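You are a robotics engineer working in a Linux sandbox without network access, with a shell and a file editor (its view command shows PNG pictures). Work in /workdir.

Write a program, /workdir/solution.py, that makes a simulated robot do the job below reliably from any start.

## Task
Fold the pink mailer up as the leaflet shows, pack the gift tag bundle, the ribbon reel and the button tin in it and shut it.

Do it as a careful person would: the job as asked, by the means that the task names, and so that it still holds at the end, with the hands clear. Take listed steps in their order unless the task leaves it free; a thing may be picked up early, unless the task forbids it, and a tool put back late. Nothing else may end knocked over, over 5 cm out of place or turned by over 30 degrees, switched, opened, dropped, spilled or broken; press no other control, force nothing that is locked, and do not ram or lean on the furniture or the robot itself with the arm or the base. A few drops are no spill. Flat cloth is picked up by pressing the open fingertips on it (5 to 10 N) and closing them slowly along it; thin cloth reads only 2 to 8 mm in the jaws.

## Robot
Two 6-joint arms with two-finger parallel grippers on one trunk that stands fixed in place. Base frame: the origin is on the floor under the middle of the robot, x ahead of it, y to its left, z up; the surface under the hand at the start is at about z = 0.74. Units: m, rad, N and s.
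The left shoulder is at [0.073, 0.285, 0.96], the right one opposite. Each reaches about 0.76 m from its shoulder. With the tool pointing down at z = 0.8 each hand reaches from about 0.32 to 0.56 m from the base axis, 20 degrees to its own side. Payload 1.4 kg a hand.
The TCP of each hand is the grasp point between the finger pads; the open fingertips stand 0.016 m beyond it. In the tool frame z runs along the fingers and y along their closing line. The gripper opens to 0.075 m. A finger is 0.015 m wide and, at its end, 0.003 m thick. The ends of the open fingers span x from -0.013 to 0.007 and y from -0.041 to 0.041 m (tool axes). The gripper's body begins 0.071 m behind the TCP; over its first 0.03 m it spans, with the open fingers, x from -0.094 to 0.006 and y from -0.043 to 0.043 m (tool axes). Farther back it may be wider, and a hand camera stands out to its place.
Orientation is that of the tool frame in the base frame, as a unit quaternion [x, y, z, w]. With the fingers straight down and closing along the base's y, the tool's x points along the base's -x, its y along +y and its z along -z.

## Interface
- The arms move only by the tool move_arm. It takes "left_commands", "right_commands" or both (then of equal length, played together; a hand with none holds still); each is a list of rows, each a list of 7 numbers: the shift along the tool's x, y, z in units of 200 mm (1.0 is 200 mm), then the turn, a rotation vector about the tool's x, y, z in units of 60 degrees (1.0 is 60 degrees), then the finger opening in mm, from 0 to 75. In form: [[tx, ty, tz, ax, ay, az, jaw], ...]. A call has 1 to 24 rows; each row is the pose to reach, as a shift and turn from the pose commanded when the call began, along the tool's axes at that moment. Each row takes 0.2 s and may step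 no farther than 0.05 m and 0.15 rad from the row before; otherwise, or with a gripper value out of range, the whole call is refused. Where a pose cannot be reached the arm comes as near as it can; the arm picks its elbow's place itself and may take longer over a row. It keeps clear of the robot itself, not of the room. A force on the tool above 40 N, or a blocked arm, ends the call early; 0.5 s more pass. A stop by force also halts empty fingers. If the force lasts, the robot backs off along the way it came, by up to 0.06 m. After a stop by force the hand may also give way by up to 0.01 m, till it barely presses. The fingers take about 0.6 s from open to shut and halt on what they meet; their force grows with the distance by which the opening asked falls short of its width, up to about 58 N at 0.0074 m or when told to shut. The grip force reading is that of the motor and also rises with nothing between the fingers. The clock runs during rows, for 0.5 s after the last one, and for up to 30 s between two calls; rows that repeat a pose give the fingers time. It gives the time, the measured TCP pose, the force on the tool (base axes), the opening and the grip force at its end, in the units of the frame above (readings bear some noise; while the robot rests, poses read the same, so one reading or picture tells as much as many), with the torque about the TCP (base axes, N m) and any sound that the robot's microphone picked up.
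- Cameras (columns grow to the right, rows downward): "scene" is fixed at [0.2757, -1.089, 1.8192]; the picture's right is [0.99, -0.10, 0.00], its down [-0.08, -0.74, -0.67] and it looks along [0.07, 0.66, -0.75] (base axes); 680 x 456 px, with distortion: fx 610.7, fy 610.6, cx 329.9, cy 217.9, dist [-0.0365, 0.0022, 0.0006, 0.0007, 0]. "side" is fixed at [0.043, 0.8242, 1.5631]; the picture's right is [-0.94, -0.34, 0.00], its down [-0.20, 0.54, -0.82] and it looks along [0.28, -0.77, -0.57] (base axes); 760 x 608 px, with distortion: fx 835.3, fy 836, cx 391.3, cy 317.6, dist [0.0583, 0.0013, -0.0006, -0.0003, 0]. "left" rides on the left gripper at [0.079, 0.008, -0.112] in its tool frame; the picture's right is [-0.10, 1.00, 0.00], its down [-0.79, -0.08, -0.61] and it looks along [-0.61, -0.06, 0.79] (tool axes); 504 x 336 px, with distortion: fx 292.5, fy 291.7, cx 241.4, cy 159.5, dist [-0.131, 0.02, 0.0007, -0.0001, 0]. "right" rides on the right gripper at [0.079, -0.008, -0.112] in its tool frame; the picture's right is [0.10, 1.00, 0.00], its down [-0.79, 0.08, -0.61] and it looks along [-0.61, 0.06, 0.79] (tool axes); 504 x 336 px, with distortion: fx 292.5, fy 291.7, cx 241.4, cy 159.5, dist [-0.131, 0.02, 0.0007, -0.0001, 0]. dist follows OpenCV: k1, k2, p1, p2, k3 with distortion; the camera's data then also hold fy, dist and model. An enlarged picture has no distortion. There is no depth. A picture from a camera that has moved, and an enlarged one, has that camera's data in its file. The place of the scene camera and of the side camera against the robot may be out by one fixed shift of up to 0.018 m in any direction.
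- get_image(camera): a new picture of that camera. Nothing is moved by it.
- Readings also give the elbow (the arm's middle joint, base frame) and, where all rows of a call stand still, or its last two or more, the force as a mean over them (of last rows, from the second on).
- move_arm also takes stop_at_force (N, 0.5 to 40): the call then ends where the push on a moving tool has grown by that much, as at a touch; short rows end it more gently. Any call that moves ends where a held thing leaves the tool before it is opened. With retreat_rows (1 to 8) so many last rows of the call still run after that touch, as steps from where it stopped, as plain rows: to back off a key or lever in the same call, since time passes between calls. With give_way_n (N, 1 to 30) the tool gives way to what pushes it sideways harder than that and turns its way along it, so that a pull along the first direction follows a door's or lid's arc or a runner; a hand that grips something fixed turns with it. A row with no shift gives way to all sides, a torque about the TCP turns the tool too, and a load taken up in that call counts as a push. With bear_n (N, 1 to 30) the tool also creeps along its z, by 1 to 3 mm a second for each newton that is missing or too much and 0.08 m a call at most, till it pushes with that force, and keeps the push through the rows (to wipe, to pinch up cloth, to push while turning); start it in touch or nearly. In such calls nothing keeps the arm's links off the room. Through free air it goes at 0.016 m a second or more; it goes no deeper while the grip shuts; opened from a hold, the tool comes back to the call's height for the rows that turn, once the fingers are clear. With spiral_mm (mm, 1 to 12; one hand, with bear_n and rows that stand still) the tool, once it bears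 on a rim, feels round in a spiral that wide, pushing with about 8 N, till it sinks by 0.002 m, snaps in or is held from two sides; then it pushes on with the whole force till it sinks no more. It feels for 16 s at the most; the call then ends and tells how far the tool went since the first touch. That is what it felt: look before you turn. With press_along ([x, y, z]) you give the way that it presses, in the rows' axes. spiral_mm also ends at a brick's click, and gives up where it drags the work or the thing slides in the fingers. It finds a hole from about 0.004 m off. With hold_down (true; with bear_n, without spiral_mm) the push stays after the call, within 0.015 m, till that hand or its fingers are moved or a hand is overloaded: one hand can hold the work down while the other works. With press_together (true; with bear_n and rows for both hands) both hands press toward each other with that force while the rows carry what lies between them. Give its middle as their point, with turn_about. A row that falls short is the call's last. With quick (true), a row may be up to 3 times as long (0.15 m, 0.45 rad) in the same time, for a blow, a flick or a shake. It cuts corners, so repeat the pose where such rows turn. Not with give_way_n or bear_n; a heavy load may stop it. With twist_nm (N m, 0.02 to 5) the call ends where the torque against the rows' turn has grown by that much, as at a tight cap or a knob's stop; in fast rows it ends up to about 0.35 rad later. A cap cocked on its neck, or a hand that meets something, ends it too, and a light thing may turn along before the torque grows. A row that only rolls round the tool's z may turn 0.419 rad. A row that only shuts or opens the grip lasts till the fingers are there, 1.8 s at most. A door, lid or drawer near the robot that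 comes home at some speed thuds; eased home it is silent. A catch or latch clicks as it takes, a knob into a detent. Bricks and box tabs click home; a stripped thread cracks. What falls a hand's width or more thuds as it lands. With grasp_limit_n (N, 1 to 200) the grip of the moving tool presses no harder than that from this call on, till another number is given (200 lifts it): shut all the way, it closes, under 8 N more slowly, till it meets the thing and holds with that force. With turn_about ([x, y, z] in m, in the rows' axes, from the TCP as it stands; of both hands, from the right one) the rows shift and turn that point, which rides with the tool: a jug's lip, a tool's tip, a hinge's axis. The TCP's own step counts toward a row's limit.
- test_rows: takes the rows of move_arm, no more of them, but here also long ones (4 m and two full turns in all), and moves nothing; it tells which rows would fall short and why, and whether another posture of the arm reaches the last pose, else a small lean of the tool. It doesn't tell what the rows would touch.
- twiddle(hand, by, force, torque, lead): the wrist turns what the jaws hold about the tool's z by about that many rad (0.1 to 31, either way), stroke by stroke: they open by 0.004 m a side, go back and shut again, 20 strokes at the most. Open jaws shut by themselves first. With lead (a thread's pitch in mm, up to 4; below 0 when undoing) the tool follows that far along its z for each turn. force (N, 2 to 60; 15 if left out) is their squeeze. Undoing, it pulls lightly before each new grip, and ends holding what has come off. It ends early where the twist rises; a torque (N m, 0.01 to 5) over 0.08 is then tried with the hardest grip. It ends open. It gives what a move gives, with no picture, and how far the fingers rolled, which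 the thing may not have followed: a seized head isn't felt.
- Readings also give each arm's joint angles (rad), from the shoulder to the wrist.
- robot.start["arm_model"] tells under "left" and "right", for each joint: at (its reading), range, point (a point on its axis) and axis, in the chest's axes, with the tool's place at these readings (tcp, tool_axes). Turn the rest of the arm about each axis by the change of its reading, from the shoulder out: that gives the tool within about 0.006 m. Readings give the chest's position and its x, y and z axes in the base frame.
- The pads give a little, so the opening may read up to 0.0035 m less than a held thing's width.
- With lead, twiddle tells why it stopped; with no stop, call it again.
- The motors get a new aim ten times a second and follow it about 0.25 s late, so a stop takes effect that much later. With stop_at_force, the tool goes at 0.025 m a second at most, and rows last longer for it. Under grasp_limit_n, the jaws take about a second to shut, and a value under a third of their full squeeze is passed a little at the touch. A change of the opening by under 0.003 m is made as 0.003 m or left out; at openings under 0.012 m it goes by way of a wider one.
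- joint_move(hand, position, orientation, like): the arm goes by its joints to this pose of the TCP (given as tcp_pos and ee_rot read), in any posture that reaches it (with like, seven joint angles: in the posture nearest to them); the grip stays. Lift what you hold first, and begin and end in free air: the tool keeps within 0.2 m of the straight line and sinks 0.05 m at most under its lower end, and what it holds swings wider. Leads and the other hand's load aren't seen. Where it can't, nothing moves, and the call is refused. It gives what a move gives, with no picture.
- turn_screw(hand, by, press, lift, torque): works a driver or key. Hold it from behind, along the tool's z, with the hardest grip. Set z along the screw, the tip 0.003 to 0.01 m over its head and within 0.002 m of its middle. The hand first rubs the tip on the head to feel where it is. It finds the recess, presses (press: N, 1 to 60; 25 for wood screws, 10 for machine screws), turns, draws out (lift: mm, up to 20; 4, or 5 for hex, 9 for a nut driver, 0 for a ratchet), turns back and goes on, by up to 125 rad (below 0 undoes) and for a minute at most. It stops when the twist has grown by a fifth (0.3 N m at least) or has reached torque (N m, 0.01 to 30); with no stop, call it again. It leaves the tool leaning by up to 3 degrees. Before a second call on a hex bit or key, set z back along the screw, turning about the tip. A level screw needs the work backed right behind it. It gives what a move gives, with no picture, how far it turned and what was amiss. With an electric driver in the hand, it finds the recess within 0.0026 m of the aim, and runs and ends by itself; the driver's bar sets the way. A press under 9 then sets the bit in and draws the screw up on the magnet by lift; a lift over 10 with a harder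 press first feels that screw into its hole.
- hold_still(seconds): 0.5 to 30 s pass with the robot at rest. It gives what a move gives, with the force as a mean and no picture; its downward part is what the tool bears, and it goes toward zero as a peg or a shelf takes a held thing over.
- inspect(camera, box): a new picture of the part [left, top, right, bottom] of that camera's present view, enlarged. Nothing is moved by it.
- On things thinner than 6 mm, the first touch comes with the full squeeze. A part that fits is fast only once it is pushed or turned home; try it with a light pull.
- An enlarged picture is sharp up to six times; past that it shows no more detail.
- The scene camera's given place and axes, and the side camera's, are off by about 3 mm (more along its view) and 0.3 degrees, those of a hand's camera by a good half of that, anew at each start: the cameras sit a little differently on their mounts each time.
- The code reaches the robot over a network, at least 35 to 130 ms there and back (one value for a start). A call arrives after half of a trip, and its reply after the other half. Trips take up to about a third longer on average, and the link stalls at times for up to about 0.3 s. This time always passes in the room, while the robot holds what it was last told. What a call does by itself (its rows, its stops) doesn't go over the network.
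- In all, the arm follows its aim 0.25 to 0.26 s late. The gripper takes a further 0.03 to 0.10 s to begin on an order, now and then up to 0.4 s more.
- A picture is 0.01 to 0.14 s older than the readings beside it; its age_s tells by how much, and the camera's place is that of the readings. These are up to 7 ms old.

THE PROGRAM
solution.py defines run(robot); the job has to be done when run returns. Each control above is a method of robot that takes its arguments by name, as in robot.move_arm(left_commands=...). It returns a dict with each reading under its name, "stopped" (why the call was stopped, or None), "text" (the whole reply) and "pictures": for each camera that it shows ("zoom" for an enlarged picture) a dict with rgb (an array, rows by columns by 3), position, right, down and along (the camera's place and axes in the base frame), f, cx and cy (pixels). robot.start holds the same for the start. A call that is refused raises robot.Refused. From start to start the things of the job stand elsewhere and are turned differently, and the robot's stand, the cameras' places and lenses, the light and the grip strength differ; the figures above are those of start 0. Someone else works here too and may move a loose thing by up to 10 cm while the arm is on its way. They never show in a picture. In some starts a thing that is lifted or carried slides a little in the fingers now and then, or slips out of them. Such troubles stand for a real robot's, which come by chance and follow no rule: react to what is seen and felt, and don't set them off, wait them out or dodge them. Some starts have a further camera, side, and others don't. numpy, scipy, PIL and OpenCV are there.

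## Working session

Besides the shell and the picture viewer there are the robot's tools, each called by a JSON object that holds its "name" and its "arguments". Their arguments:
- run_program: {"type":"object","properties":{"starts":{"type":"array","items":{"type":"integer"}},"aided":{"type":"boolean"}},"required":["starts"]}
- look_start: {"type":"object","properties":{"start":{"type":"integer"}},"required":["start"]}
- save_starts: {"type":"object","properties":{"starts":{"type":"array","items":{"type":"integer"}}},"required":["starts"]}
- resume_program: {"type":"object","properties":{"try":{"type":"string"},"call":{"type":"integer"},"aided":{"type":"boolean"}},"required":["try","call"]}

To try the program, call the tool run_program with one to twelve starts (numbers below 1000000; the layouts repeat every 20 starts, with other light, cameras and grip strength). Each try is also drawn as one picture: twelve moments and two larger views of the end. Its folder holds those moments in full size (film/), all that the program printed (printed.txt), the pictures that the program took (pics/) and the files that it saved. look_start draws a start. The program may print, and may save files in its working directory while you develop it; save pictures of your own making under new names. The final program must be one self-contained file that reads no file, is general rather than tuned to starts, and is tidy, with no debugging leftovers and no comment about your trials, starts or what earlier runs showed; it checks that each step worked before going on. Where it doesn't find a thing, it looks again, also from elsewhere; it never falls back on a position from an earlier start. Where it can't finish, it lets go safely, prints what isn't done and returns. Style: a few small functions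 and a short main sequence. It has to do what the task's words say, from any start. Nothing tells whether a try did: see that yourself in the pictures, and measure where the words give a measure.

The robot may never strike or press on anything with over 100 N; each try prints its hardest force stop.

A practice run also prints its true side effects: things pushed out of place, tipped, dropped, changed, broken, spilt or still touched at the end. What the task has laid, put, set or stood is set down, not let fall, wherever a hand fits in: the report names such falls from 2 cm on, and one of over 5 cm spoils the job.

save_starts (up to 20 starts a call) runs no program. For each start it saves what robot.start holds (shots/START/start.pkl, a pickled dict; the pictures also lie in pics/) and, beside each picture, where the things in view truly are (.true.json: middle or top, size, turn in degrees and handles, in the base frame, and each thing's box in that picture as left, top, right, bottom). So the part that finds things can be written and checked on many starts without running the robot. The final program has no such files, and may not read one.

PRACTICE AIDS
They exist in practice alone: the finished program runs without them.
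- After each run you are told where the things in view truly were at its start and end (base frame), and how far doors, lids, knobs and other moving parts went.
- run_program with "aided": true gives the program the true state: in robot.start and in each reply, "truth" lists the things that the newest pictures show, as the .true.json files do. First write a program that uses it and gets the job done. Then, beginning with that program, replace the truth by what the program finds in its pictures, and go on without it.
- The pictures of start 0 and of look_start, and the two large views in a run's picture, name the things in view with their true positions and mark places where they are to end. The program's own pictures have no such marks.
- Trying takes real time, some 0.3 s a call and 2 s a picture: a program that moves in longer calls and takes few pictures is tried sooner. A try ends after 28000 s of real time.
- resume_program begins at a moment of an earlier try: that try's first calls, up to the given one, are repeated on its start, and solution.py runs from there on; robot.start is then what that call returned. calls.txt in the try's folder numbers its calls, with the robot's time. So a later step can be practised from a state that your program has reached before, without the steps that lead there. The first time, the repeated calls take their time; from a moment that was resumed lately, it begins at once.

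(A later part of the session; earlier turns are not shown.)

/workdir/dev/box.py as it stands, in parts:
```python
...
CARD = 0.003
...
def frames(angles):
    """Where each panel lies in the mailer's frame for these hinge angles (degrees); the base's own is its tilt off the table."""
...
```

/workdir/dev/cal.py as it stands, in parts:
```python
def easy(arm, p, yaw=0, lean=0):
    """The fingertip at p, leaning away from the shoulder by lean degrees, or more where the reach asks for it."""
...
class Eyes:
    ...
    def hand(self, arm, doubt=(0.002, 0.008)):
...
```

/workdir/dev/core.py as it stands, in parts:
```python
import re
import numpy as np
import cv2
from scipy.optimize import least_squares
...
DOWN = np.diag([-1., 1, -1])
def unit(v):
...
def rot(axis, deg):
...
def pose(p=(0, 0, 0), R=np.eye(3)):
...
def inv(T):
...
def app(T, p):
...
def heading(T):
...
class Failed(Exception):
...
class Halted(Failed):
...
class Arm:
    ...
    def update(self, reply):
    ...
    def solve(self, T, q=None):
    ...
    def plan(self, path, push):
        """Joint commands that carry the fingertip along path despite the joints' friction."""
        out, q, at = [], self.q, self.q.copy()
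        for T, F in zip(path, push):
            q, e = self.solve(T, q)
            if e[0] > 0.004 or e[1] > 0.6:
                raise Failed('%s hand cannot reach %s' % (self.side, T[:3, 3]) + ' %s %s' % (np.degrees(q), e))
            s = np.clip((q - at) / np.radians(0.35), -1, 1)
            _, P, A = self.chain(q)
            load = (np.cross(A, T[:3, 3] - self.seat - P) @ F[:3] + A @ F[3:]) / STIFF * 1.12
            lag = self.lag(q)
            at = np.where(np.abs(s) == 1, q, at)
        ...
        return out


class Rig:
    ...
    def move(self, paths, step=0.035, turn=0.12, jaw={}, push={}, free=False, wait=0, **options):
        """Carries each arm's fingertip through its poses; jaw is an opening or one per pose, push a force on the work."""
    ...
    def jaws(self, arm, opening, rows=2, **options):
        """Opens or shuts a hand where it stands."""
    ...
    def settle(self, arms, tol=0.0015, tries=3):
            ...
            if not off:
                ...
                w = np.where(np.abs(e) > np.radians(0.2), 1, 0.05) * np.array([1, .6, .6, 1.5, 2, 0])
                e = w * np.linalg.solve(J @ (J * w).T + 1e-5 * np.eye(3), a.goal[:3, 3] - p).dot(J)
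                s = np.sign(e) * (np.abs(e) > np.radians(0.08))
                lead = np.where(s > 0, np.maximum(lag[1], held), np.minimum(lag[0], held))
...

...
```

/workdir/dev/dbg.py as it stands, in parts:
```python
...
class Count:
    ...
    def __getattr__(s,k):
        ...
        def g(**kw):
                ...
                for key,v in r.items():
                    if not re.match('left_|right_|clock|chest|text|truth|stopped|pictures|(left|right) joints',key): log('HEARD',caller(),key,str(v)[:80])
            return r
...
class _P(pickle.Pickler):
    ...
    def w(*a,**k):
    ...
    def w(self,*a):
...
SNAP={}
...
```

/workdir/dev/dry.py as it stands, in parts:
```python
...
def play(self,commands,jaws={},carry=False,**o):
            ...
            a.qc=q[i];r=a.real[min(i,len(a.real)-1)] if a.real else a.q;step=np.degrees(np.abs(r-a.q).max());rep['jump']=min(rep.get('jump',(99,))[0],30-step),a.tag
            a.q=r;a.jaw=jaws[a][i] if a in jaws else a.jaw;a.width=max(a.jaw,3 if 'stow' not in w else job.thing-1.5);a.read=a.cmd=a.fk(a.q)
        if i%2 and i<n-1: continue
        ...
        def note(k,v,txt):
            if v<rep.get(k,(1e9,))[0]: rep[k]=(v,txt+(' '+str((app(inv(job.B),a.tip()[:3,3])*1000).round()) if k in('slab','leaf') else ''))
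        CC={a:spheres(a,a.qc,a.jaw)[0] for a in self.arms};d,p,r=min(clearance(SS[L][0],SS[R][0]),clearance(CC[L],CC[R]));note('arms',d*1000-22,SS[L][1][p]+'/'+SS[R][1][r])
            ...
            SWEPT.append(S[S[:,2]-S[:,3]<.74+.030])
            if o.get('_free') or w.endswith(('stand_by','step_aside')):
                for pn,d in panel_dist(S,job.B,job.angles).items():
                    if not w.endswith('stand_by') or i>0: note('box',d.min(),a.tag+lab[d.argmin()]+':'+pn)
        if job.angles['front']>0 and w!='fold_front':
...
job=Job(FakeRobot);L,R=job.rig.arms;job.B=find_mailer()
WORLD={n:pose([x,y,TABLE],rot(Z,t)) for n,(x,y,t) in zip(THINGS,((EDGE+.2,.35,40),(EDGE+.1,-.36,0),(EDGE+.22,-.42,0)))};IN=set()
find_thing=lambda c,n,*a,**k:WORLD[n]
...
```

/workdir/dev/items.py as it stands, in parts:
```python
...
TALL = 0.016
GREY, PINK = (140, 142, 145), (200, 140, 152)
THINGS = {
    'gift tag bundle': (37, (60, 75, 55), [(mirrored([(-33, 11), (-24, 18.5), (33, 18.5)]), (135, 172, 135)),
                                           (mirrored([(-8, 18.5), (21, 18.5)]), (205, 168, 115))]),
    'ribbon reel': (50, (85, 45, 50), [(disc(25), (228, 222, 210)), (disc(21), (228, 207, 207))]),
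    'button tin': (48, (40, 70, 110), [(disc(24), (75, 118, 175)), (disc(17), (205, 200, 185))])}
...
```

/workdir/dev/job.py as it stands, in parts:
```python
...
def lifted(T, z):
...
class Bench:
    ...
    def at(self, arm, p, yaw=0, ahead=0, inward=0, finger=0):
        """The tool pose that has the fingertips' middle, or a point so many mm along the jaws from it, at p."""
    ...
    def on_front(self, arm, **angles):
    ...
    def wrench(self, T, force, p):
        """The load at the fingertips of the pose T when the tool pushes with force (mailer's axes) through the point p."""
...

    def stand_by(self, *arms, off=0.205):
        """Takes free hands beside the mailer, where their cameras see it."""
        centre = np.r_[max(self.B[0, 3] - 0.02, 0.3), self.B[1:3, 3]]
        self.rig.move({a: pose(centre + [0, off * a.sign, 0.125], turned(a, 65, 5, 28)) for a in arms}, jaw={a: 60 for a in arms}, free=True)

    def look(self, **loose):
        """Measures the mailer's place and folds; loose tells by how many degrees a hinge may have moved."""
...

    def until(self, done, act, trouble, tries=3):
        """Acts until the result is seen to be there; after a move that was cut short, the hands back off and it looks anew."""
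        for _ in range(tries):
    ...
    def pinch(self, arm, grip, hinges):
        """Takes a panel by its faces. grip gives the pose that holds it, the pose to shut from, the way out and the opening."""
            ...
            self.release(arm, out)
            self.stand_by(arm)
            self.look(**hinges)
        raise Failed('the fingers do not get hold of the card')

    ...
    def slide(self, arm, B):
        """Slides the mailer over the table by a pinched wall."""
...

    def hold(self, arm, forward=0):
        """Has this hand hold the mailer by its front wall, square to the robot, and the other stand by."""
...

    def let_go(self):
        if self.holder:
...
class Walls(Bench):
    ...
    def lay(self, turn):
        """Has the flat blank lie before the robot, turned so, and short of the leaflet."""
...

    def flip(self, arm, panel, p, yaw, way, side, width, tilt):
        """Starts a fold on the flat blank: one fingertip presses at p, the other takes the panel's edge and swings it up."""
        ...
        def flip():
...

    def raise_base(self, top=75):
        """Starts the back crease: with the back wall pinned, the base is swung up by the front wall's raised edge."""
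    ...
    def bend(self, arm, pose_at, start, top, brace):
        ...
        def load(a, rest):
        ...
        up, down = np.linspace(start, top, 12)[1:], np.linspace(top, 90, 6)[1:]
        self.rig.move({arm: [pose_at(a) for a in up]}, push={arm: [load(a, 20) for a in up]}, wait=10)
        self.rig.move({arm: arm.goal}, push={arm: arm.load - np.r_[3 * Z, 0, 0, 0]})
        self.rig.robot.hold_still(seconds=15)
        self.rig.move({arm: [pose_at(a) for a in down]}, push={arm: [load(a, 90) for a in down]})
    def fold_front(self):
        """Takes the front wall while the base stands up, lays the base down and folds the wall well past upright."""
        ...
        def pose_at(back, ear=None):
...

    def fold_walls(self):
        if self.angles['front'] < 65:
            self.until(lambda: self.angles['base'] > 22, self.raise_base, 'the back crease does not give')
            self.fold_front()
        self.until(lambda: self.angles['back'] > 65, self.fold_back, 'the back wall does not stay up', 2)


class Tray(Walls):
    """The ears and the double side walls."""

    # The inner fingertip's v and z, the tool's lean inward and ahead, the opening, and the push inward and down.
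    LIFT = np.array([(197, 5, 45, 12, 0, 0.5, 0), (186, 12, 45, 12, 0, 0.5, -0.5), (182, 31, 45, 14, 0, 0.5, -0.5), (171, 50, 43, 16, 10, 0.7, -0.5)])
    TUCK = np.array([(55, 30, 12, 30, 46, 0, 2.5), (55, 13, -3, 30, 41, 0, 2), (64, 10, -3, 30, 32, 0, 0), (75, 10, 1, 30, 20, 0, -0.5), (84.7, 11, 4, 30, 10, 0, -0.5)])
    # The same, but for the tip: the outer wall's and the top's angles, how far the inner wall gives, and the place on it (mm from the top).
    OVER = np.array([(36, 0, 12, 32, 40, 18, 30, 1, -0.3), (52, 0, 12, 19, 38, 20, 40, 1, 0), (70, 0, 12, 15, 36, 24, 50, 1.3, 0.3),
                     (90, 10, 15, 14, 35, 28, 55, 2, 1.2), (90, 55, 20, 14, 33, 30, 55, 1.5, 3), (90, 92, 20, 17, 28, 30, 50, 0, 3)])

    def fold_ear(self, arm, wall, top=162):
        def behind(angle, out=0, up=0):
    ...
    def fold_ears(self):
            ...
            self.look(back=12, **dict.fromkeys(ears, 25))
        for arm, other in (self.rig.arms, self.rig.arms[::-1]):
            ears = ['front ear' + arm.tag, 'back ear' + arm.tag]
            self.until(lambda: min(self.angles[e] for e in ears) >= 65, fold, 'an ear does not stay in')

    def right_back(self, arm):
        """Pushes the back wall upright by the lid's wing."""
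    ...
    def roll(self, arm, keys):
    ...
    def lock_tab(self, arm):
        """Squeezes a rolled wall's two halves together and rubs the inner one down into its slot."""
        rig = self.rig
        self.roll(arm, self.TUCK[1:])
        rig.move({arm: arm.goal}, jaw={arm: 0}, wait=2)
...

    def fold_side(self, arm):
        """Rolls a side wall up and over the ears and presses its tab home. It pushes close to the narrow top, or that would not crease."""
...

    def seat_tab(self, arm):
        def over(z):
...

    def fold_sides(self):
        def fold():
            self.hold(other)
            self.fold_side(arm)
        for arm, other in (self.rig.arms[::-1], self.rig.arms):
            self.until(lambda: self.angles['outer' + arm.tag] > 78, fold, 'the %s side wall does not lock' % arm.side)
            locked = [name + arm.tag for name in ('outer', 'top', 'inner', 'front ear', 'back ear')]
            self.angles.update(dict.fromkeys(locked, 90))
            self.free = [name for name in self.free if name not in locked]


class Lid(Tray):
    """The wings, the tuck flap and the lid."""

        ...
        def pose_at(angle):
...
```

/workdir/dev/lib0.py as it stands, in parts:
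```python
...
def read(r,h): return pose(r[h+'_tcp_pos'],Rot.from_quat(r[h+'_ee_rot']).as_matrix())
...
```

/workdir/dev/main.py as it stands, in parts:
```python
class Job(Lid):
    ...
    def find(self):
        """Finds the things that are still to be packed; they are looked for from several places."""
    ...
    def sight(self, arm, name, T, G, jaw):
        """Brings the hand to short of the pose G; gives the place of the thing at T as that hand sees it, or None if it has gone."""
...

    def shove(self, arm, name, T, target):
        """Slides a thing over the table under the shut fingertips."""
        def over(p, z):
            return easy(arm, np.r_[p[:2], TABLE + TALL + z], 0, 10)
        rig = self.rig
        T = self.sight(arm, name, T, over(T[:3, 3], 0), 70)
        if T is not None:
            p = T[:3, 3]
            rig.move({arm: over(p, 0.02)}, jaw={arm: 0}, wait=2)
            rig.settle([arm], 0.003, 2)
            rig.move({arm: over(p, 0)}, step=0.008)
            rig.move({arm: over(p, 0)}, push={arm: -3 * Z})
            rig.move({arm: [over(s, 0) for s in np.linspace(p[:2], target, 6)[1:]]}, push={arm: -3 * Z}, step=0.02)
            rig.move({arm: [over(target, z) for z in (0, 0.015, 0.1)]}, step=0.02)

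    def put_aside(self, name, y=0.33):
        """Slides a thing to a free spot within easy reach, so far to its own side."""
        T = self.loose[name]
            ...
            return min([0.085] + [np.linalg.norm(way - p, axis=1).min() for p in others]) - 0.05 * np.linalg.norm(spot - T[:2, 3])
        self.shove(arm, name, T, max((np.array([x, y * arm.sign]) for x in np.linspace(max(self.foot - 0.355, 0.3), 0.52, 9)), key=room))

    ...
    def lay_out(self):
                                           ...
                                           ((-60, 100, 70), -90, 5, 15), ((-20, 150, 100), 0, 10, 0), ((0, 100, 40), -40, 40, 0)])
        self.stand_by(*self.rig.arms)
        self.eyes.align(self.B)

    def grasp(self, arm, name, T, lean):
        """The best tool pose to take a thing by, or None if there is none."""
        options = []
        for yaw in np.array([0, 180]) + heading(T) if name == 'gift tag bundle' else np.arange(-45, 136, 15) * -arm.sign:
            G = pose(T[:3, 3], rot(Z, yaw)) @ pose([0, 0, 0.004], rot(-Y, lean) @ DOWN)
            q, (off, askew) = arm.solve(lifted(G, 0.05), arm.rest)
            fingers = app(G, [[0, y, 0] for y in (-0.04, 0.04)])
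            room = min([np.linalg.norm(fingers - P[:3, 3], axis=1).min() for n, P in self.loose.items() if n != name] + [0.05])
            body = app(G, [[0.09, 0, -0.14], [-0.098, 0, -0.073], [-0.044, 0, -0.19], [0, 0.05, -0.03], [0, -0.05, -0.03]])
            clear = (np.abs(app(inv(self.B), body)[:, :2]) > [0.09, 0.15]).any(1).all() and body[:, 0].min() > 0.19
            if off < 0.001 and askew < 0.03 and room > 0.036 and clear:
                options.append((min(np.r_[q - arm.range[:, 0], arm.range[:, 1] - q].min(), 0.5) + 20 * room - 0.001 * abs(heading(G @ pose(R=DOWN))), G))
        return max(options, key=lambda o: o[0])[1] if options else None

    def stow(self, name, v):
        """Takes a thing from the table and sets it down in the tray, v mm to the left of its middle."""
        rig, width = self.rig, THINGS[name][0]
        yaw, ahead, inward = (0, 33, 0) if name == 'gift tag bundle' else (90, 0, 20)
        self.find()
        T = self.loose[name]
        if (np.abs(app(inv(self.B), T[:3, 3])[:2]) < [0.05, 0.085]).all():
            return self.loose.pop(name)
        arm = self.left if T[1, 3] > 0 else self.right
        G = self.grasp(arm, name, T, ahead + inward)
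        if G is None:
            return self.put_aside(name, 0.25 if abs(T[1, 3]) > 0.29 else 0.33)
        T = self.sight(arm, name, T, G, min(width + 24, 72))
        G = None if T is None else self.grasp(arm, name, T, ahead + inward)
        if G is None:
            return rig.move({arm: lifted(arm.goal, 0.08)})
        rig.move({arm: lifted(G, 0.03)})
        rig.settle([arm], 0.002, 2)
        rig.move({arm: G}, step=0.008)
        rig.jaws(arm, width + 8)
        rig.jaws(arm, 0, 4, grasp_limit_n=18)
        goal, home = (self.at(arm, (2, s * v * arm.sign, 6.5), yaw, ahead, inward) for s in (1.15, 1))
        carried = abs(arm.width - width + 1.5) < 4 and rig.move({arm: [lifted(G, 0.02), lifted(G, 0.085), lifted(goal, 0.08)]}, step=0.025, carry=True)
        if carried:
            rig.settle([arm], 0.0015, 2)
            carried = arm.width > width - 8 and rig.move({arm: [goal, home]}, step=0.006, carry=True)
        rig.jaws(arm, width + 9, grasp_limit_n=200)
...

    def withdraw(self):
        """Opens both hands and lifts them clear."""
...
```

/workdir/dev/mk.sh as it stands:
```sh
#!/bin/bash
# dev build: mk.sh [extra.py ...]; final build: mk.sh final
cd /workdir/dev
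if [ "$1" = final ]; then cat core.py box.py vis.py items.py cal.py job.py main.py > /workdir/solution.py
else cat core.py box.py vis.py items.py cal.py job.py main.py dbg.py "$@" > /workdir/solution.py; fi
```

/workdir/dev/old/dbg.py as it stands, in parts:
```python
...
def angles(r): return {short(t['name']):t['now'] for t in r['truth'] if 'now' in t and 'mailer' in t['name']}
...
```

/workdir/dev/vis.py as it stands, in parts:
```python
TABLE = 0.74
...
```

View /workdir/runs/073_start24/film.png

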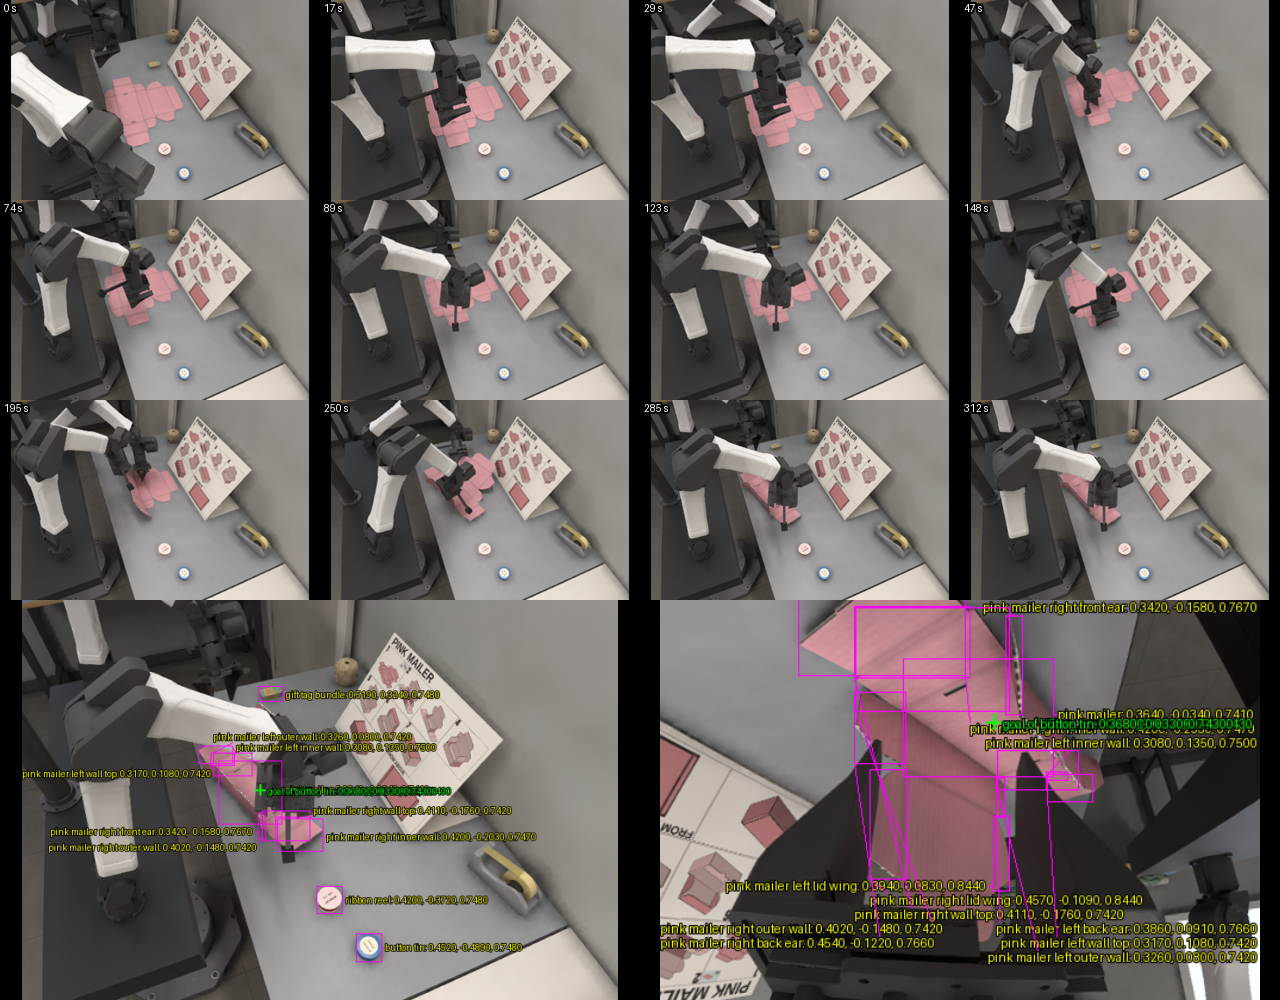

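```bash
cd /workdir
cp -r dev /tmp/dev_073
python3 - <<'E'
import re
p='/workdir/dev/job.py';s=open(p).read()
def rep(a,b,n=1):
    global s
    assert s.count(a)==n,(a,s.count(a));s=s.replace(a,b)
# until with aim
rep('''    def until(self, done, act, trouble, tries=3):
        """Acts until the result is seen to be there; after a move that was cut short, the hands back off and it looks anew."""''',
'''    def until(self, done, act, trouble, aim={}, tries=3):
        """Acts until the result is there. After a move that was cut short, the hands back off and it looks how far the folds got toward their aim."""''')
rep('''                self.stand_by(*self.rig.arms)
                self.look(**dict.fromkeys(self.free, 12))''','''                self.stand_by(*self.rig.arms)
                self.angles.update(aim)
                self.look(**dict.fromkeys(aim, 20))''')
# hold
a=s.index('    def hold(self');b=s.index('    def let_go')
s=s[:a]+'''    def hold(self, arm, forward=0, turn=0):
        """Has this hand hold the mailer by its front wall, turned so before the robot, and the other stand by."""
        if self.holder is not arm:
            if heading(self.B) * arm.sign < -25:
                self.hold(self.other(arm))
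            self.let_go()
            self.look(front=8, back=8)
            self.pinch(arm, lambda: (self.on_front(arm), self.on_front(arm), Z, 26), {'front': 15})
            self.angles['front'] = 90
            self.rig.move({arm: self.on_front(arm)})
        elif abs(heading(self.B) - turn) < 8:
            return
        self.slide(arm, pose([self.station + forward, 0, TABLE], rot(Z, turn)))
        self.rig.move({arm: arm.goal}, push={arm: -3 * Z})
        self.holder, self.held = arm, inv(self.B) @ arm.goal
        self.stand_by(self.other(arm))
        self.look(back=8)

'''+s[b:]
# flips
a=s.index('    def flip(self');b=s.index('    def raise_base')
s=s[:a]+'''    def flip_front(self):
        """Starts the first fold: one fingertip presses on the base, the other takes the front wall's edge and swings it up."""
        def place(z, tilt, width=72):
            return self.at(arm, (-39, v, z), 90, -tilt, 0, width / 2)

        def press(T):
            return self.wrench(T, -17 * Z, (-39, -v, 0))
        rig, arm, v = self.rig, self.right, -55 if self.foot < 0.63 else 45
        self.lay(np.interp(self.foot, (0.56, 0.6), (-28, -4)))
        self.stand_by(self.left, off=0.33 if v < 0 else 0.205)
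        rig.move({arm: [place(80, -4), place(30, -4)]}, jaw={arm: 72}, free=True)
        self.look()
        rig.move({arm: [place(30, -4), place(16, -4)]})
        rig.settle([arm])
        rig.move({arm: place(2, -4)}, step=0.006)
        rig.move({arm: arm.goal}, push={arm: press(arm.goal)})
        rig.jaws(arm, 0, grasp_limit_n=9)
        path = [place(2, tilt, 62) for tilt in (-2, *range(0, 31, 3))]
        rig.move({arm: path}, push={arm: [press(T) for T in path]}, wait=2, grasp_limit_n=13)
        rig.jaws(arm, arm.width + 8, 1)
        rig.move({arm: [arm.goal, arm.goal @ pose([0, 0, -0.03]), place(80, 15, 66)]}, step=0.02, grasp_limit_n=200)
        self.stand_by(arm)
        self.angles['front'] = max(self.angles['front'], 10)
        self.look(front=10)

'''+s[b:]
rep('''        self.rig.move({arm: [pose_at(a) for a in up]}, push={arm: [load(a, 20) for a in up]}, wait=10)
        self.rig.move({arm: arm.goal}, push={arm: arm.load - np.r_[3 * Z, 0, 0, 0]})
''','''        loads = [load(a, 20) for a in up]
        self.rig.move({arm: [pose_at(a) for a in up]}, push={arm: loads}, wait=10)
        with suppress(Halted):
            self.rig.move({arm: arm.goal}, push={arm: loads[-1] - np.r_[3 * Z, 0, 0, 0]})
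''')
a=s.index('    def fold_walls');b=s.index('class Tray')
s=s[:a]+'''    def fold_walls(self):
        def front():
            if self.angles['back'] < 15:
                self.raise_base()
            if self.angles['back'] >= 15:
                self.fold_front()
        self.until(lambda: self.angles['front'] > 9, self.flip_front, 'the front wall does not come off the table', {'front': 20}, 6)
        self.until(lambda: self.angles['front'] > 65, front, 'the front wall does not stay up', {'front': 88, 'back': 30, 'base': 0})
        self.until(lambda: self.angles['back'] > 65, self.fold_back, 'the back wall does not stay up', {'back': 87, 'back earL': -10})


'''+s[b:]
rep("fold, 'an ear does not stay in')","fold, 'an ear does not stay in', dict.fromkeys(ears, 88))")
a=s.index('    # The inner fingertip');b=s.index('    def fold_ear(')
s=s[:a]+'''    # The inner fingertip's v and z, the tool's lean inward and ahead, the opening, and the push inward and down.
    LIFT = np.array([(186, 30, 45, 14, 0, 0.5, -1), (170, 56, 43, 16, 10, 0.8, -0.8)])
    OVER = np.array([(136, 83, 40, 20, 35, 1, -0.3), (110, 90, 37, 24, 48, 1.3, 0), (88, 90, 35, 28, 55, 2, 0.3), (73, 85, 34, 30, 55, 2.3, 1.8),
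                     (61, 72, 33, 30, 55, 1, 2), (58, 49, 28, 30, 52, 0, 2.5), (55, 30, 12, 30, 46, 0, 2.5)])
    TUCK = np.array([(55, 13, -3, 30, 41, 0, 2), (64, 10, -3, 30, 32, 0, 0), (75, 10, 1, 30, 20, 0, -0.5), (84.7, 11, 4, 30, 10, 0, -0.5)])

'''+s[b:]
rep("self.roll(arm, self.TUCK[1:])","self.roll(arm, self.TUCK)")
a=s.index('    def fold_side(self');b=s.index('    def seat_tab')
s=s[:a]+'''    def get_under(self, arm):
        """Slips a fingertip under a flat side wall while the other hand tips the mailer up."""
        def tip(v, z, u=-28):
            return self.at(arm, (u, v, z), 0, 12, 45)
        rig, other, level = self.rig, self.holder, self.holder.goal
        tipped = [self.B @ frames({'base': a})['base'] @ inv(self.B) @ level for a in (7, 14, 21)]
        rig.move({other: tipped, arm: [tip(240, 70), tip(232, 25)]}, jaw={arm: 0}, step=0.02)
        rig.move({arm: [tip(222, 8), tip(190, 8)]}, step=0.008)
        rig.move({other: tipped[1::-1] + [level], arm: tip(187, 14, -15)}, push={other: -3 * Z}, step=0.008)

    def fold_side(self, arm):
        """Rolls a side wall up and over the ears and presses its tab home."""
        rig, clicks, hinges = self.rig, self.rig.clicks, [name + arm.tag for name in ('outer', 'top', 'inner')]
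        if self.angles['back'] < 83:
            self.right_back(arm)
        if self.angles[hinges[0]] < 25:
            self.get_under(arm)
            self.roll(arm, [*self.LIFT, *self.OVER])
        else:
            rig.move({arm: self.at(arm, (-6, 185, 105), 0, 20, 40)}, jaw={arm: 35}, free=True)
            self.roll(arm, [(150, 55, 40, 20, 35, 0, 0), (115, 70, 37, 24, 48, 1, 0), (85, 74, 35, 28, 55, 1.5, 0.5), *self.OVER[-3:]])
        for _ in range(3):
            if rig.clicks == clicks:
                self.lock_tab(arm)
        rig.move({arm: [lifted(arm.goal, z) for z in (0.05, 0.085)]}, step=0.02)
        self.angles.update(dict.fromkeys(hinges, 90 if rig.clicks > clicks else 55), back=90)
        self.angles.update({name + arm.tag: 90 for name in ('front ear', 'back ear')})
        if rig.clicks > clicks:
            self.seat_tab(arm)
        self.stand_by(arm)
        self.look(back=4, **dict(zip(hinges, (15, 10, 10))))

'''+s[b:]
rep('''        self.stand_by(arm)
        self.look(**{'outer' + arm.tag: 15, 'top' + arm.tag: 6, 'inner' + arm.tag: 10, 'back': 4})
''','')
a=s.index('    def fold_sides');b=s.index('class Lid')
s=s[:a]+'''    def fold_sides(self):
        def fold():
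            self.hold(other)
            self.fold_side(arm)
        for arm, other in (self.rig.arms[::-1], self.rig.arms):
            clicks, parts = self.rig.clicks, [name + arm.tag for name in ('outer', 'top', 'inner', 'front ear', 'back ear')]
            self.until(lambda: self.rig.clicks > clicks and self.angles[parts[0]] > 75, fold,
                       'the %s side wall does not lock' % arm.side, dict.fromkeys(parts[:3], 75))
            self.angles.update(dict.fromkeys(parts, 90))
            self.free = [name for name in self.free if name not in parts]


'''+s[b:]
rep('''        for arm, other in (self.rig.arms, self.rig.arms[::-1]):
            self.until(lambda: self.angles['wing' + arm.tag] > 83, fold, 'a wing does not stay in')''',
'''        for arm, other in (self.rig.arms, self.rig.arms[::-1]):
            self.until(lambda: self.angles['wing' + arm.tag] > 83, fold, 'a wing does not stay in', {'wing' + arm.tag: 90})''')
open(p,'w').write(s)

p='/workdir/dev/core.py';s=open(p).read()
rep("import re\n","import re\nfrom contextlib import suppress\n")
rep("raise Failed('%s hand cannot reach %s' % (self.side, T[:3, 3]) + ' %s %s' % (np.degrees(q), e))","raise Halted('the %s hand cannot reach %s' % (self.side, T[:3, 3].round(3)))")
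rep("J @ (J * w).T + 1e-5 * np.eye(3), a.goal[:3, 3] - p).dot(J)\n","J @ (J * w).T + 1e-4 * np.eye(3), a.goal[:3, 3] - p).dot(J)\n                e *= min(1, 0.025 / np.abs(e).max())\n")
open(p,'w').write(s)

p='/workdir/dev/main.py';s=open(p).read()
a=s.index('    def shove');b=s.index('    def put_aside')
s=s[:a]+'''    def shove(self, arm, name, T, target):
        """Slides a thing over the table under the shut fingertips."""
        def over(p, z):
            return easy(arm, np.r_[p[:2], TABLE + TALL + z], -65 * arm.sign, 10)
        rig = self.rig
        T = self.sight(arm, name, T, over(T[:3, 3], 0.01), 60)
        if T is not None:
            p = T[:3, 3]
            rig.move({arm: over(p, 0.02)}, jaw={arm: 0}, wait=2)
            rig.settle([arm], 0.003, 2)
            rig.move({arm: over(p, 0)}, step=0.008)
            rig.move({arm: over(p, 0)}, push={arm: -6 * Z})
            pull = 2 * unit(np.r_[target - p[:2], 0]) - 6 * Z
            rig.move({arm: [over(s, 0) for s in np.linspace(p[:2], target, 6)[1:]]}, push={arm: pull}, step=0.02)
            rig.move({arm: [lifted(arm.tip(), z) for z in (0, 0.015, 0.1)]}, step=0.02)

'''+s[b:]
a=s.index('    def grasp');b=s.index('    def withdraw')
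s=s[:a]+'''    def grasp(self, arm, name, T, lean):
        """The best tool pose to take a thing by, or None if there is none."""
        options = []
        for yaw in np.array([0, 180]) + heading(T) if name == TAGS else np.arange(-45, 136, 15) * -arm.sign:
            G = pose(T[:3, 3], rot(Z, yaw)) @ pose([0, 0, 0.004], rot(-Y, lean) @ DOWN)
            q, (off, askew) = arm.solve(lifted(G, 0.05), arm.rest)
            ease = np.r_[q - arm.range[:, 0], arm.range[:, 1] - q, q[2] - 0.45, 0.5].min()
            fingers = app(G, [[0, y, 0] for y in (-0.04, 0.04)])
            room = min([np.linalg.norm(fingers - P[:3, 3], axis=1).min() for n, P in self.loose.items() if n != name] + [0.05])
            body = app(G, [[0.09, 0, -0.14], [-0.098, 0, -0.073], [-0.044, 0, -0.19], [0, 0.05, -0.03], [0, -0.05, -0.03]])
            clear = (np.abs(app(inv(self.B), body)[:, :2]) > [0.09, 0.15]).any(1).all() and body[:, 0].min() > 0.19
            if off < 0.001 and askew < 0.03 and ease > 0.17 and room > 0.036 and clear:
                options.append((ease + 20 * room - 0.001 * abs(heading(G @ pose(R=DOWN))), G))
        return max(options, key=lambda o: o[0])[1] if options else None

    def pick(self, arm, name, lean):
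        """Takes a thing off the table, or slides it to where that can be done. True if the hand holds it."""
        rig, T, width = self.rig, self.loose[name], THINGS[name][0]
        G = self.grasp(arm, name, T, lean)
        if G is None:
            return self.put_aside(name, 0.26 if abs(T[1, 3]) > 0.3 else 0.33)
        T = self.sight(arm, name, T, G, min(width + 24, 72))
        G = None if T is None else self.grasp(arm, name, T, lean)
        if G is not None:
            rig.move({arm: lifted(G, 0.03)})
            rig.settle([arm], 0.002, 2)
            rig.move({arm: G}, step=0.008)
            rig.jaws(arm, width + 8)
            rig.jaws(arm, 0, 4, grasp_limit_n=18)
            if abs(arm.width - width + 1.5) < 4:
                return True
            rig.jaws(arm, 72, grasp_limit_n=200)
        rig.move({arm: [lifted(arm.goal, z) for z in (0.02, 0.08)]})

    def put_in(self, arm, name, v, yaw, lean):
        """Carries a thing round the open lid and sets it down in the tray, v mm to the left of its middle."""
        def place(u, v, z):
            return self.at(arm, (u, v, z), yaw, lean * (yaw == 0), lean * (yaw != 0))
        rig, width, v = self.rig, THINGS[name][0], v * arm.sign
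        way = [place(-30, 215, 80), place(-22, 120, 82), place(-10, 1.13 * v, 80)]
        held = rig.move({arm: [lifted(arm.goal, 0.015), lifted(arm.goal, 0.04), *way]}, step=0.025, carry=True)
        if held and arm.width > width - 8:
            rig.settle([arm], 0.002, 2)
            rig.move({arm: [place(-6, 1.13 * v, 45), place(-2, 1.13 * v, 15), place(0, v, 6)]}, step=0.006, carry=True)
        rig.jaws(arm, width + 6, grasp_limit_n=200)
        if app(inv(self.B), arm.goal[:3, 3])[2] < 0.06:
            rig.move({arm: [lifted(arm.goal, 0.018), place(-6, v, 45), place(-12, v, 80), *way[1::-1]]}, step=0.015)

    def in_tray(self, name):
        """Looks along the tray from above for a thing."""
        arm = self.left if heading(self.B) > 0 else self.right
        over = [self.at(arm, (-30, v, 125), 90, 0, 0) for v in (190, -25)]
        self.rig.move({arm: over}, jaw={arm: 75}, free=True)
        T = find_thing([self.eyes.hand(arm)], name, self.B[:3, 3] + CARD * Z, (0.06, 0.06), ground=PINK)
        self.rig.move({arm: over[0]}, free=True)
        return T is not None

    def stow(self, name, v):
        """Packs a thing. The mailer is turned so that the wrist stays clear of the open lid."""
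        yaw, lean = (0, 33) if name == TAGS else (90, 23)
        self.find()
        arm = self.left if self.loose[name][1, 3] > 0 else self.right
        sign = -arm.sign if name == TAGS else arm.sign
        if heading(self.B) * sign < 28:
            self.hold(self.left if sign > 0 else self.right, turn=40 * sign)
            self.let_go()
            self.look()
        if self.pick(arm, name, lean):
            self.put_in(arm, name, v, yaw, lean)
            self.stand_by(*self.rig.arms)
            self.look()
            if self.in_tray(name):
                del self.loose[name]

    def pack(self):
        self.hold(self.right, turn=-40)
        self.let_go()
        self.look()
        for name, v in zip(THINGS, (0, 46, -45)):
            self.until(lambda: name not in self.loose, lambda: self.stow(name, v), 'the %s does not get into the mailer' % name, tries=7)
        self.stand_by(*self.rig.arms)

    def steps(self):
        return [('lay the blank out', self.lay_out), ('fold the front and back walls', self.fold_walls), ('fold the ears', self.fold_ears),
                ('fold the side walls', self.fold_sides), ('pack the things', self.pack), ('fold the wings', self.fold_wings), ('shut the lid', self.shut)]

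'''+s[b:]
open(p,'w').write(s)
p='/workdir/dev/items.py';s=open(p).read()
rep("THINGS = {\n    'gift tag bundle':","TAGS = 'gift tag bundle'\nTHINGS = {\n    TAGS:")
rep("name == 'gift tag bundle'","name == TAGS")
open(p,'w').write(s)
E
cat dev/dryall.sh; sed -i "s/if 'stow' not in w else/if w not in('pick','put_in') else/" dev/dry.py; sed -i 's/^Rig.clicks=.*/Rig.clicks=property(lambda s:time.time(),lambda s,v:None)/' dev/dry.py; python3 dev/dry.py 0.655
```

```text
cd /workdir/dev
(for f in 0.56 0.605; do echo == $f; python3 dry.py $f; done) > /tmp/a.txt 2>&1 & (for f in 0.705 0.77; do echo == $f; python3 dry.py $f; done) > /tmp/b.txt 2>&1; wait; cat /tmp/a.txt /tmp/b.txt
survey                     arms=6(finger/finger)
drag                       arms=11(finger/finger)
flip_front                 joint=9(RJ4)
raise_base                 arms=14(rail/finger) box=14(Rfinger:front) boxleaf=14()
raise_base/stand_by        boxleaf=14()
fold_front/pinch           boxleaf=14()
fold_front/bend            table=-7(Rrail)
let_go/release             arms=-1(finger/finger)
let_go/stand_by            box=9(Rfinger:wingR)
hold/pinch                 box=4(Rfinger:wingR)
fold_ear                   joint=9(LJ4)
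seat_tab                   arms=13(finger/finger) box=9(Lfinger:flap)
in_tray                    arms=7(finger/finger) joint=9(RJ4) askew=3(R)
start_flap                 arms=3(finger/finger)
fold_flap                  arms=12(j5/finger) joint=9(RJ4)
rows 2281.0 -> 456.20000000000005 s
```

```bash
cd /workdir; cat > /tmp/ed.py <<'E'
class Ed:
    def __init__(s,f): s.p='/workdir/dev/'+f;s.s=open(s.p).read()
    def rep(s,a,b,n=1):
        assert s.s.count(a)==n,(a,s.s.count(a));s.s=s.s.replace(a,b);s.save()
    def span(s,a,b,new):
        i=s.s.index(a);j=s.s.index(b,i) if b else len(s.s);s.s=s.s[:i]+new+s.s[j:];s.save()
    def save(s): open(s.p,'w').write(s.s)
E
cp /tmp/ed.py dev/ed.py
cd dev; python3 - <<'E'
from ed import Ed
j=Ed('job.py')
j.span('    def fold_walls','class Tray','''    def fold_walls(self):
        def past(hinge, angle):
            return lambda: self.angles[hinge] > angle
        self.until(past('front', 9), self.flip_front, 'the front wall does not come off the table', {'front': 20}, 6)
        self.until(past('back', 15), self.raise_base, 'the back crease does not give', {'back': 38, 'base': 38})
        self.until(past('front', 65), self.fold_front, 'the front wall does not stay up', {'front': 88, 'back': 30, 'base': 0})
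        self.until(past('back', 65), self.fold_back, 'the back wall does not stay up', {'back': 87, 'back earL': -10})


''')
j.span('        centre = np.r_[max(self.B[0, 3] - 0.02','    def look','''        poses = {a: self.at(a, (-20, off, 125), 65, 5, 28) for a in arms}
        self.rig.move({a: pose(X * max(0.3 - T[0, 3], 0)) @ T for a, T in poses.items()}, jaw={a: 60 for a in arms}, free=True)

''')
j.rep('off=0.205):','off=205):');j.rep('off=0.33 if v < 0 else 0.205','off=330 if v < 0 else 205')
m=Ed('main.py')
m.rep('''            self.stand_by(*self.rig.arms)
            self.look()
            if self.in_tray''','''            self.stand_by(*self.rig.arms, off=240)
            self.look()
            if self.in_tray''')
m.rep("(-30, v, 125), 90, 0, 0) for v in (190, -25)]","(-30, v, 115), 90, 0, 6) for v in (190, -15)]")
d=Ed('dry.py')
d.rep("if o.get('_free') or w.endswith(('stand_by','step_aside')):","if o.get('_free') or w.endswith(('stand_by','step_aside','put_in','pick')):")
d.rep("if not w.endswith('stand_by') or i>0: note('box',d.min(),a.tag+lab[d.argmin()]+':'+pn)","if (not w.endswith('stand_by') or i>0) and not(pn=='base' and w=='put_in'): note('box'+lab[d.argmin()]*(w=='put_in'),d.min(),a.tag+lab[d.argmin()]+':'+pn)")
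d.rep("if k in('slab','leaf') else ''","if k in('slab','leaf') or w=='put_in' else ''")
d.rep("((EDGE+.2,.35,40),(EDGE+.1,-.36,0),(EDGE+.22,-.42,0)))}","eval(sys.argv[5]) if len(sys.argv)>5 else ((EDGE+.2,.35,40),(EDGE+.1,-.36,0),(EDGE+.27,-.33,0)))}")
E
python3 dry.py 0.655; bash dryall.sh
```

```text
survey                     arms=6(finger/finger)
find/step_aside            joint=9(LJ4)
drag                       arms=11(finger/finger)
flip_front                 joint=9(RJ4)
raise_base                 arms=14(rail/finger) box=14(Rfinger:front) boxleaf=14()
raise_base/stand_by        boxleaf=14()
fold_front/pinch           boxleaf=14()
fold_front/bend            table=-7(Rrail)
let_go/release             arms=-1(finger/finger)
hold/stand_by              joint=9(LJ4) askew=1(L)
fold_ear                   joint=9(LJ4)
seat_tab                   arms=13(finger/finger) box=9(Lfinger:flap)
put_in                     boxrail=7(Rrail:wingL [ 0. 46.  6.]) boxj5=10(Rj5:flap [ -0. -45.   6.]) boxfinger=0(Rfinger:wingL [ 0. 46.  6.])
stow/stand_by              joint=9(LJ4) askew=-2(L)
in_tray                    jump=9(R)
pack/stand_by              joint=9(LJ4) askew=1(L)
start_flap                 arms=3(finger/finger)
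fold_flap                  arms=12(j5/finger) joint=9(RJ4)
rows 2306.0 -> 461.20000000000005 s
== 0.56
survey                     arms=6(finger/finger)
find/step_aside            joint=9(LJ4)
drag                       slab=7(Lcam [ 20. 105.   3.]) boxleaf=15()
drag/stand_by              boxleaf=14()
raise_base                 arms=14(rail/finger) slab=7(Rfinger [-120.  -25.   80.]) box=14(Rfinger:front) boxleaf=14()
raise_base/stand_by        boxleaf=14()
fold_front/pinch           boxleaf=14()
fold_front/bend            table=-7(Rrail)
fold_front/stand_by        boxleaf=6()
fold_back/pinch            boxleaf=6()
let_go/release             arms=-1(finger/finger) boxleaf=6()
let_go/stand_by            boxleaf=6()
fold_back/bend             boxleaf=6()
fold_back/release          boxleaf=6()
hold/stand_by              joint=9(LJ4) askew=3(L)
seat_tab                   arms=13(finger/finger) box=9(Lfinger:flap)
put_in                     boxrail=7(Rrail:wingL [ 0. 46.  6.]) boxj5=12(Rj5:flap [ -0. -45.   6.]) boxfinger=0(Rfinger:wingL [ 0. 46.  6.])
stow/stand_by              joint=9(LJ4) askew=-0(L)
pack/stand_by              joint=9(LJ4) askew=3(L)
start_flap                 arms=3(finger/finger)
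fold_flap                  jump=9(L) arms=10(j5/finger) joint=9(RJ4)
rows 2400.0 -> 480.0 s
== 0.605
survey                     arms=6(finger/finger)
find/step_aside            joint=9(LJ4)
drag                       arms=15(finger/finger)
flip_front                 joint=9(RJ4)
raise_base                 arms=14(rail/finger) box=14(Rfinger:front) boxleaf=14()
raise_base/stand_by        boxleaf=14()
fold_front/pinch           boxleaf=14()
fold_front/bend            table=-7(Rrail)
let_go/release             arms=-1(finger/finger)
hold/stand_by              joint=9(LJ4) askew=1(L)
seat_tab                   arms=13(finger/finger) box=9(Lfinger:flap)
put_in                     boxrail=7(Rrail:wingL [ 0. 46.  6.]) boxj5=10(Rj5:flap [ -0. -45.   6.]) boxfinger=0(Rfinger:wingL [ 0. 46.  6.])
stow/stand_by              joint=9(LJ4) askew=-2(L)
in_tray                    jump=10(R)
pack/stand_by              joint=9(LJ4) askew=1(L)
start_flap                 arms=3(finger/finger)
fold_flap                  arms=11(j5/finger) joint=9(RJ4)
rows 2317.0 -> 463.40000000000003 s
== 0.705
survey                     arms=3(finger/finger)
find/step_aside            joint=9(LJ4)
drag                       arms=9(finger/finger)
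flip_front                 joint=9(RJ4)
raise_base                 arms=13(rail/finger) box=14(Rfinger:front)
fold_front/bend            table=-7(Rrail)
let_go/release             arms=-1(finger/finger)
hold/stand_by              joint=9(LJ4) askew=1(L)
fold_ear                   joint=9(LJ4)
seat_tab                   arms=13(finger/finger) box=9(Lfinger:flap)
put_in                     boxj5=10(Rj5:flap [ -0. -45.   6.]) boxrail=7(Rrail:wingL [ 0. 46.  6.]) boxfinger=0(Rfinger:wingL [ 0. 46.  6.])
stow/stand_by              joint=9(LJ4) askew=-2(L)
in_tray                    jump=9(R)
pack/stand_by              joint=9(LJ4) askew=1(L)
start_flap                 arms=3(finger/finger)
fold_flap                  arms=12(j5/finger) joint=9(RJ4)
rows 2309.0 -> 461.8 s
== 0.77
survey                     arms=1(finger/finger)
find/step_aside            joint=9(LJ4)
drag                       arms=7(finger/finger)
flip_front                 joint=9(RJ4) askew=3(R)
raise_base                 arms=9(rail/finger) box=14(Rfinger:front)
fold_front/bend            table=-7(Rrail)
let_go/release             arms=-1(finger/finger)
hold/stand_by              joint=9(LJ4) askew=-3(L)
fold_ear                   joint=9(LJ4)
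seat_tab                   arms=13(finger/finger) box=9(Lfinger:flap)
put_in                     boxrail=7(Rrail:wingL [ 0. 46.  6.]) boxfinger=0(Rfinger:wingL [ 0. 46.  6.]) boxj5=8(Rj5:flap [ -0. -45.   6.])
stow/stand_by              joint=9(LJ4) askew=-6(L)
in_tray                    jump=4(R) joint=9(RJ4)
pack/stand_by              joint=9(LJ4) askew=-3(L)
start_flap                 arms=3(finger/finger)
start_flap/pinch           joint=9(RJ4)
fold_flap                  jump=4(L) arms=14(j5/finger) joint=8(RJ4)
rows 2318.0 -> 463.6 s
```

```bash
cd /workdir/dev; python3 - <<'E'
from ed import Ed
j=Ed('job.py')
j.rep("pose(X * max(0.3 - T[0, 3], 0)) @ T","pose(X * (np.clip(T[0, 3], 0.3, 0.47) - T[0, 3])) @ T")
m=Ed('main.py')
m.rep("place(-6, 1.13 * v, 45), place(-2, 1.13 * v, 15), place(0, v, 6)]","place(-7, 1.13 * v, 45), place(-4, 1.13 * v, 15), place(-3, v, 6)]")
m.rep("place(-6, v, 45)","place(-7, v, 45)")
E
cat > x1.py <<'E'
TRACE|={'put_in','pick','shove','fold_side','fold_wing','fold_flap','lower_lid'}
SNAP.update(roll=('outer','top','inner'),get_under=('base','outerL','outerR'),lower_lid=('lid','flap'),fold_wing=('lid','wing'),fold_flap=('lid','flap'))
E
sed -i "s/if not re.match('left_|right_|clock/if not re.match('stops so|left_|right_|clock/" dbg.py
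for c in "0.705 .439 -.23 -9 ((.649,.013,-175),(.337,-.422,0),(.465,-.52,0))" "0.705 .398 .02 -16 ((.631,.214,74),(.407,-.301,0),(.663,-.326,0))" "0.56 .274 .033 16 ((.354,.294,140),(.241,-.234,0),(.258,-.353,0))" "0.605 .323 -.071 2 ((.275,.243,82),(.437,-.261,0),(.34,-.343,0))" "0.77 .492 .074 -44 ((.577,.423,-75),(.42,-.248,0),(.509,-.257,0))" "0.605 .342 -.164 33 ((.496,.128,-170),(.336,-.568,0),(.55,-.472,0))"; do echo "== $c"; python3 dry.py $c | grep -E "shove|sight|pick|put_in|FAIL|Error|in_tray"; done
```

```text
== 0.705 .439 -.23 -9 ((.649,.013,-175),(.337,-.422,0),(.465,-.52,0))
shove gift tag bundle [0.65 0.01] [0.52 0.33]
put_in                     boxrail=10(Rrail:wingL [-3. 46.  6.]) boxfinger=3(Rfinger:wingL [-3. 46.  6.]) boxj5=13(Rj5:flap [ -3. -45.   6.])
in_tray                    jump=9(R) arms=12(finger/finger)
== 0.705 .398 .02 -16 ((.631,.214,74),(.407,-.301,0),(.663,-.326,0))
shove gift tag bundle [0.63 0.21] [0.52 0.33]
shove button tin [ 0.66 -0.33] [ 0.52 -0.26]
put_in                     boxrail=10(Rrail:wingL [-3. 46.  6.]) boxfinger=3(Rfinger:wingL [-3. 46.  6.]) boxj5=13(Rj5:flap [ -3. -45.   6.])
in_tray                    jump=9(R) arms=12(finger/finger)
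== 0.56 .274 .033 16 ((.354,.294,140),(.241,-.234,0),(.258,-.353,0))
shove gift tag bundle [0.35 0.29] [0.35 0.33]
shove ribbon reel [ 0.24 -0.23] [ 0.38 -0.33]
shove                      slab=14(Rcam [-105. -248.   16.])
put_in                     boxfinger=3(Rfinger:wingL [-3. 46.  6.]) boxrail=10(Rrail:wingL [-3. 46.  6.]) boxj5=15(Rj5:flap [ -3. -45.   6.])
== 0.605 .323 -.071 2 ((.275,.243,82),(.437,-.261,0),(.34,-.343,0))
shove ribbon reel [ 0.44 -0.26] [ 0.44 -0.33]
shove gift tag bundle [0.28 0.24] [0.3  0.33]
put_in                     boxj5=14(Rj5:flap [ -3. -45.   6.]) boxrail=10(Rrail:wingL [-3. 46.  6.]) boxfinger=3(Rfinger:wingL [-3. 46.  6.])
in_tray                    jump=10(R) arms=13(finger/finger)
== 0.77 .492 .074 -44 ((.577,.423,-75),(.42,-.248,0),(.509,-.257,0))
shove button tin [ 0.51 -0.26] [ 0.51 -0.33]
shove ribbon reel [ 0.42 -0.25] [ 0.42 -0.33]
shove gift tag bundle [0.58 0.42] [0.52 0.26]
put_in                     boxfinger=3(Rfinger:wingL [-3. 46.  6.]) boxrail=10(Rrail:wingL [-3. 46.  6.]) boxj5=11(Rj5:flap [ -3. -45.   6.])
in_tray                    jump=4(R) arms=14(finger/finger) joint=9(RJ4)
== 0.605 .342 -.164 33 ((.496,.128,-170),(.336,-.568,0),(.55,-.472,0))
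shove gift tag bundle [0.5  0.13] [0.49 0.33]
put_in                     boxrail=10(Rrail:wingL [-3. 46.  6.]) boxfinger=3(Rfinger:wingL [-3. 46.  6.]) boxj5=14(Rj5:flap [ -3. -45.   6.])
in_tray                    jump=10(R) arms=13(finger/finger)
```

```bash
cd /workdir/dev; ./mk.sh x1.py; cat > /tmp/a.py <<'E'
exec(open('/workdir/dev/off.py').read())
job=load('073_start20/ck5_404');L,R=job.rig.arms;job.loose={}
job.B=pose([.42,0,TABLE],rot(Z,-40))
for y in(.26,.33,.42):
  for x in(.26,.3,.35,.4,.45,.5,.55,.6):
    print(y,x,''.join('.#'[job.grasp(L,TAGS,pose([x,y,TABLE],rot(Z,t)),33) is not None] for t in range(-90,90,10)),'.#'[job.grasp(R,'button tin',pose([x,-y,TABLE]),23) is not None])
E
python3 /tmp/a.py
```

```text
0.26 0.26 ###.............## #
0.26 0.3 #####.........#### #
0.26 0.35 ################## #
0.26 0.4 ################## #
0.26 0.45 ################## #
0.26 0.5 ###############..# #
0.26 0.55 ##############...# #
0.26 0.6 ..###############. #
0.33 0.26 ###.............## #
0.33 0.3 #####.........#### #
0.33 0.35 ################## #
0.33 0.4 ################## #
0.33 0.45 ################## #
0.33 0.5 ################## #
0.33 0.55 ################## #
0.33 0.6 ..###############. #
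0.42 0.26 ###.............## #
0.42 0.3 #####.........#### #
0.42 0.35 ################## #
0.42 0.4 ################## #
0.42 0.45 ################## #
0.42 0.5 ################## #
0.42 0.55 ################## #
0.42 0.6 ....############## #
```

```bash
cd /workdir/dev; python3 - <<'E'
from ed import Ed
m=Ed('main.py')
m.rep("        self.shove(arm, name, T, max((np.array([x, y * arm.sign]) for x in np.linspace(max(self.foot - 0.355, 0.3), 0.52, 9)), key=room))",
"        near, far = (0.37, 0.48) if name == TAGS else (0.3, 0.52)\n        self.shove(arm, name, T, max((np.array([x, y * arm.sign]) for x in np.linspace(max(self.foot - 0.355, near), far, 9)), key=room))")
E
./mk.sh x1.py; python3 -c "import ast;ast.parse(open('/workdir/solution.py').read())"
```

```text
(no output)
```

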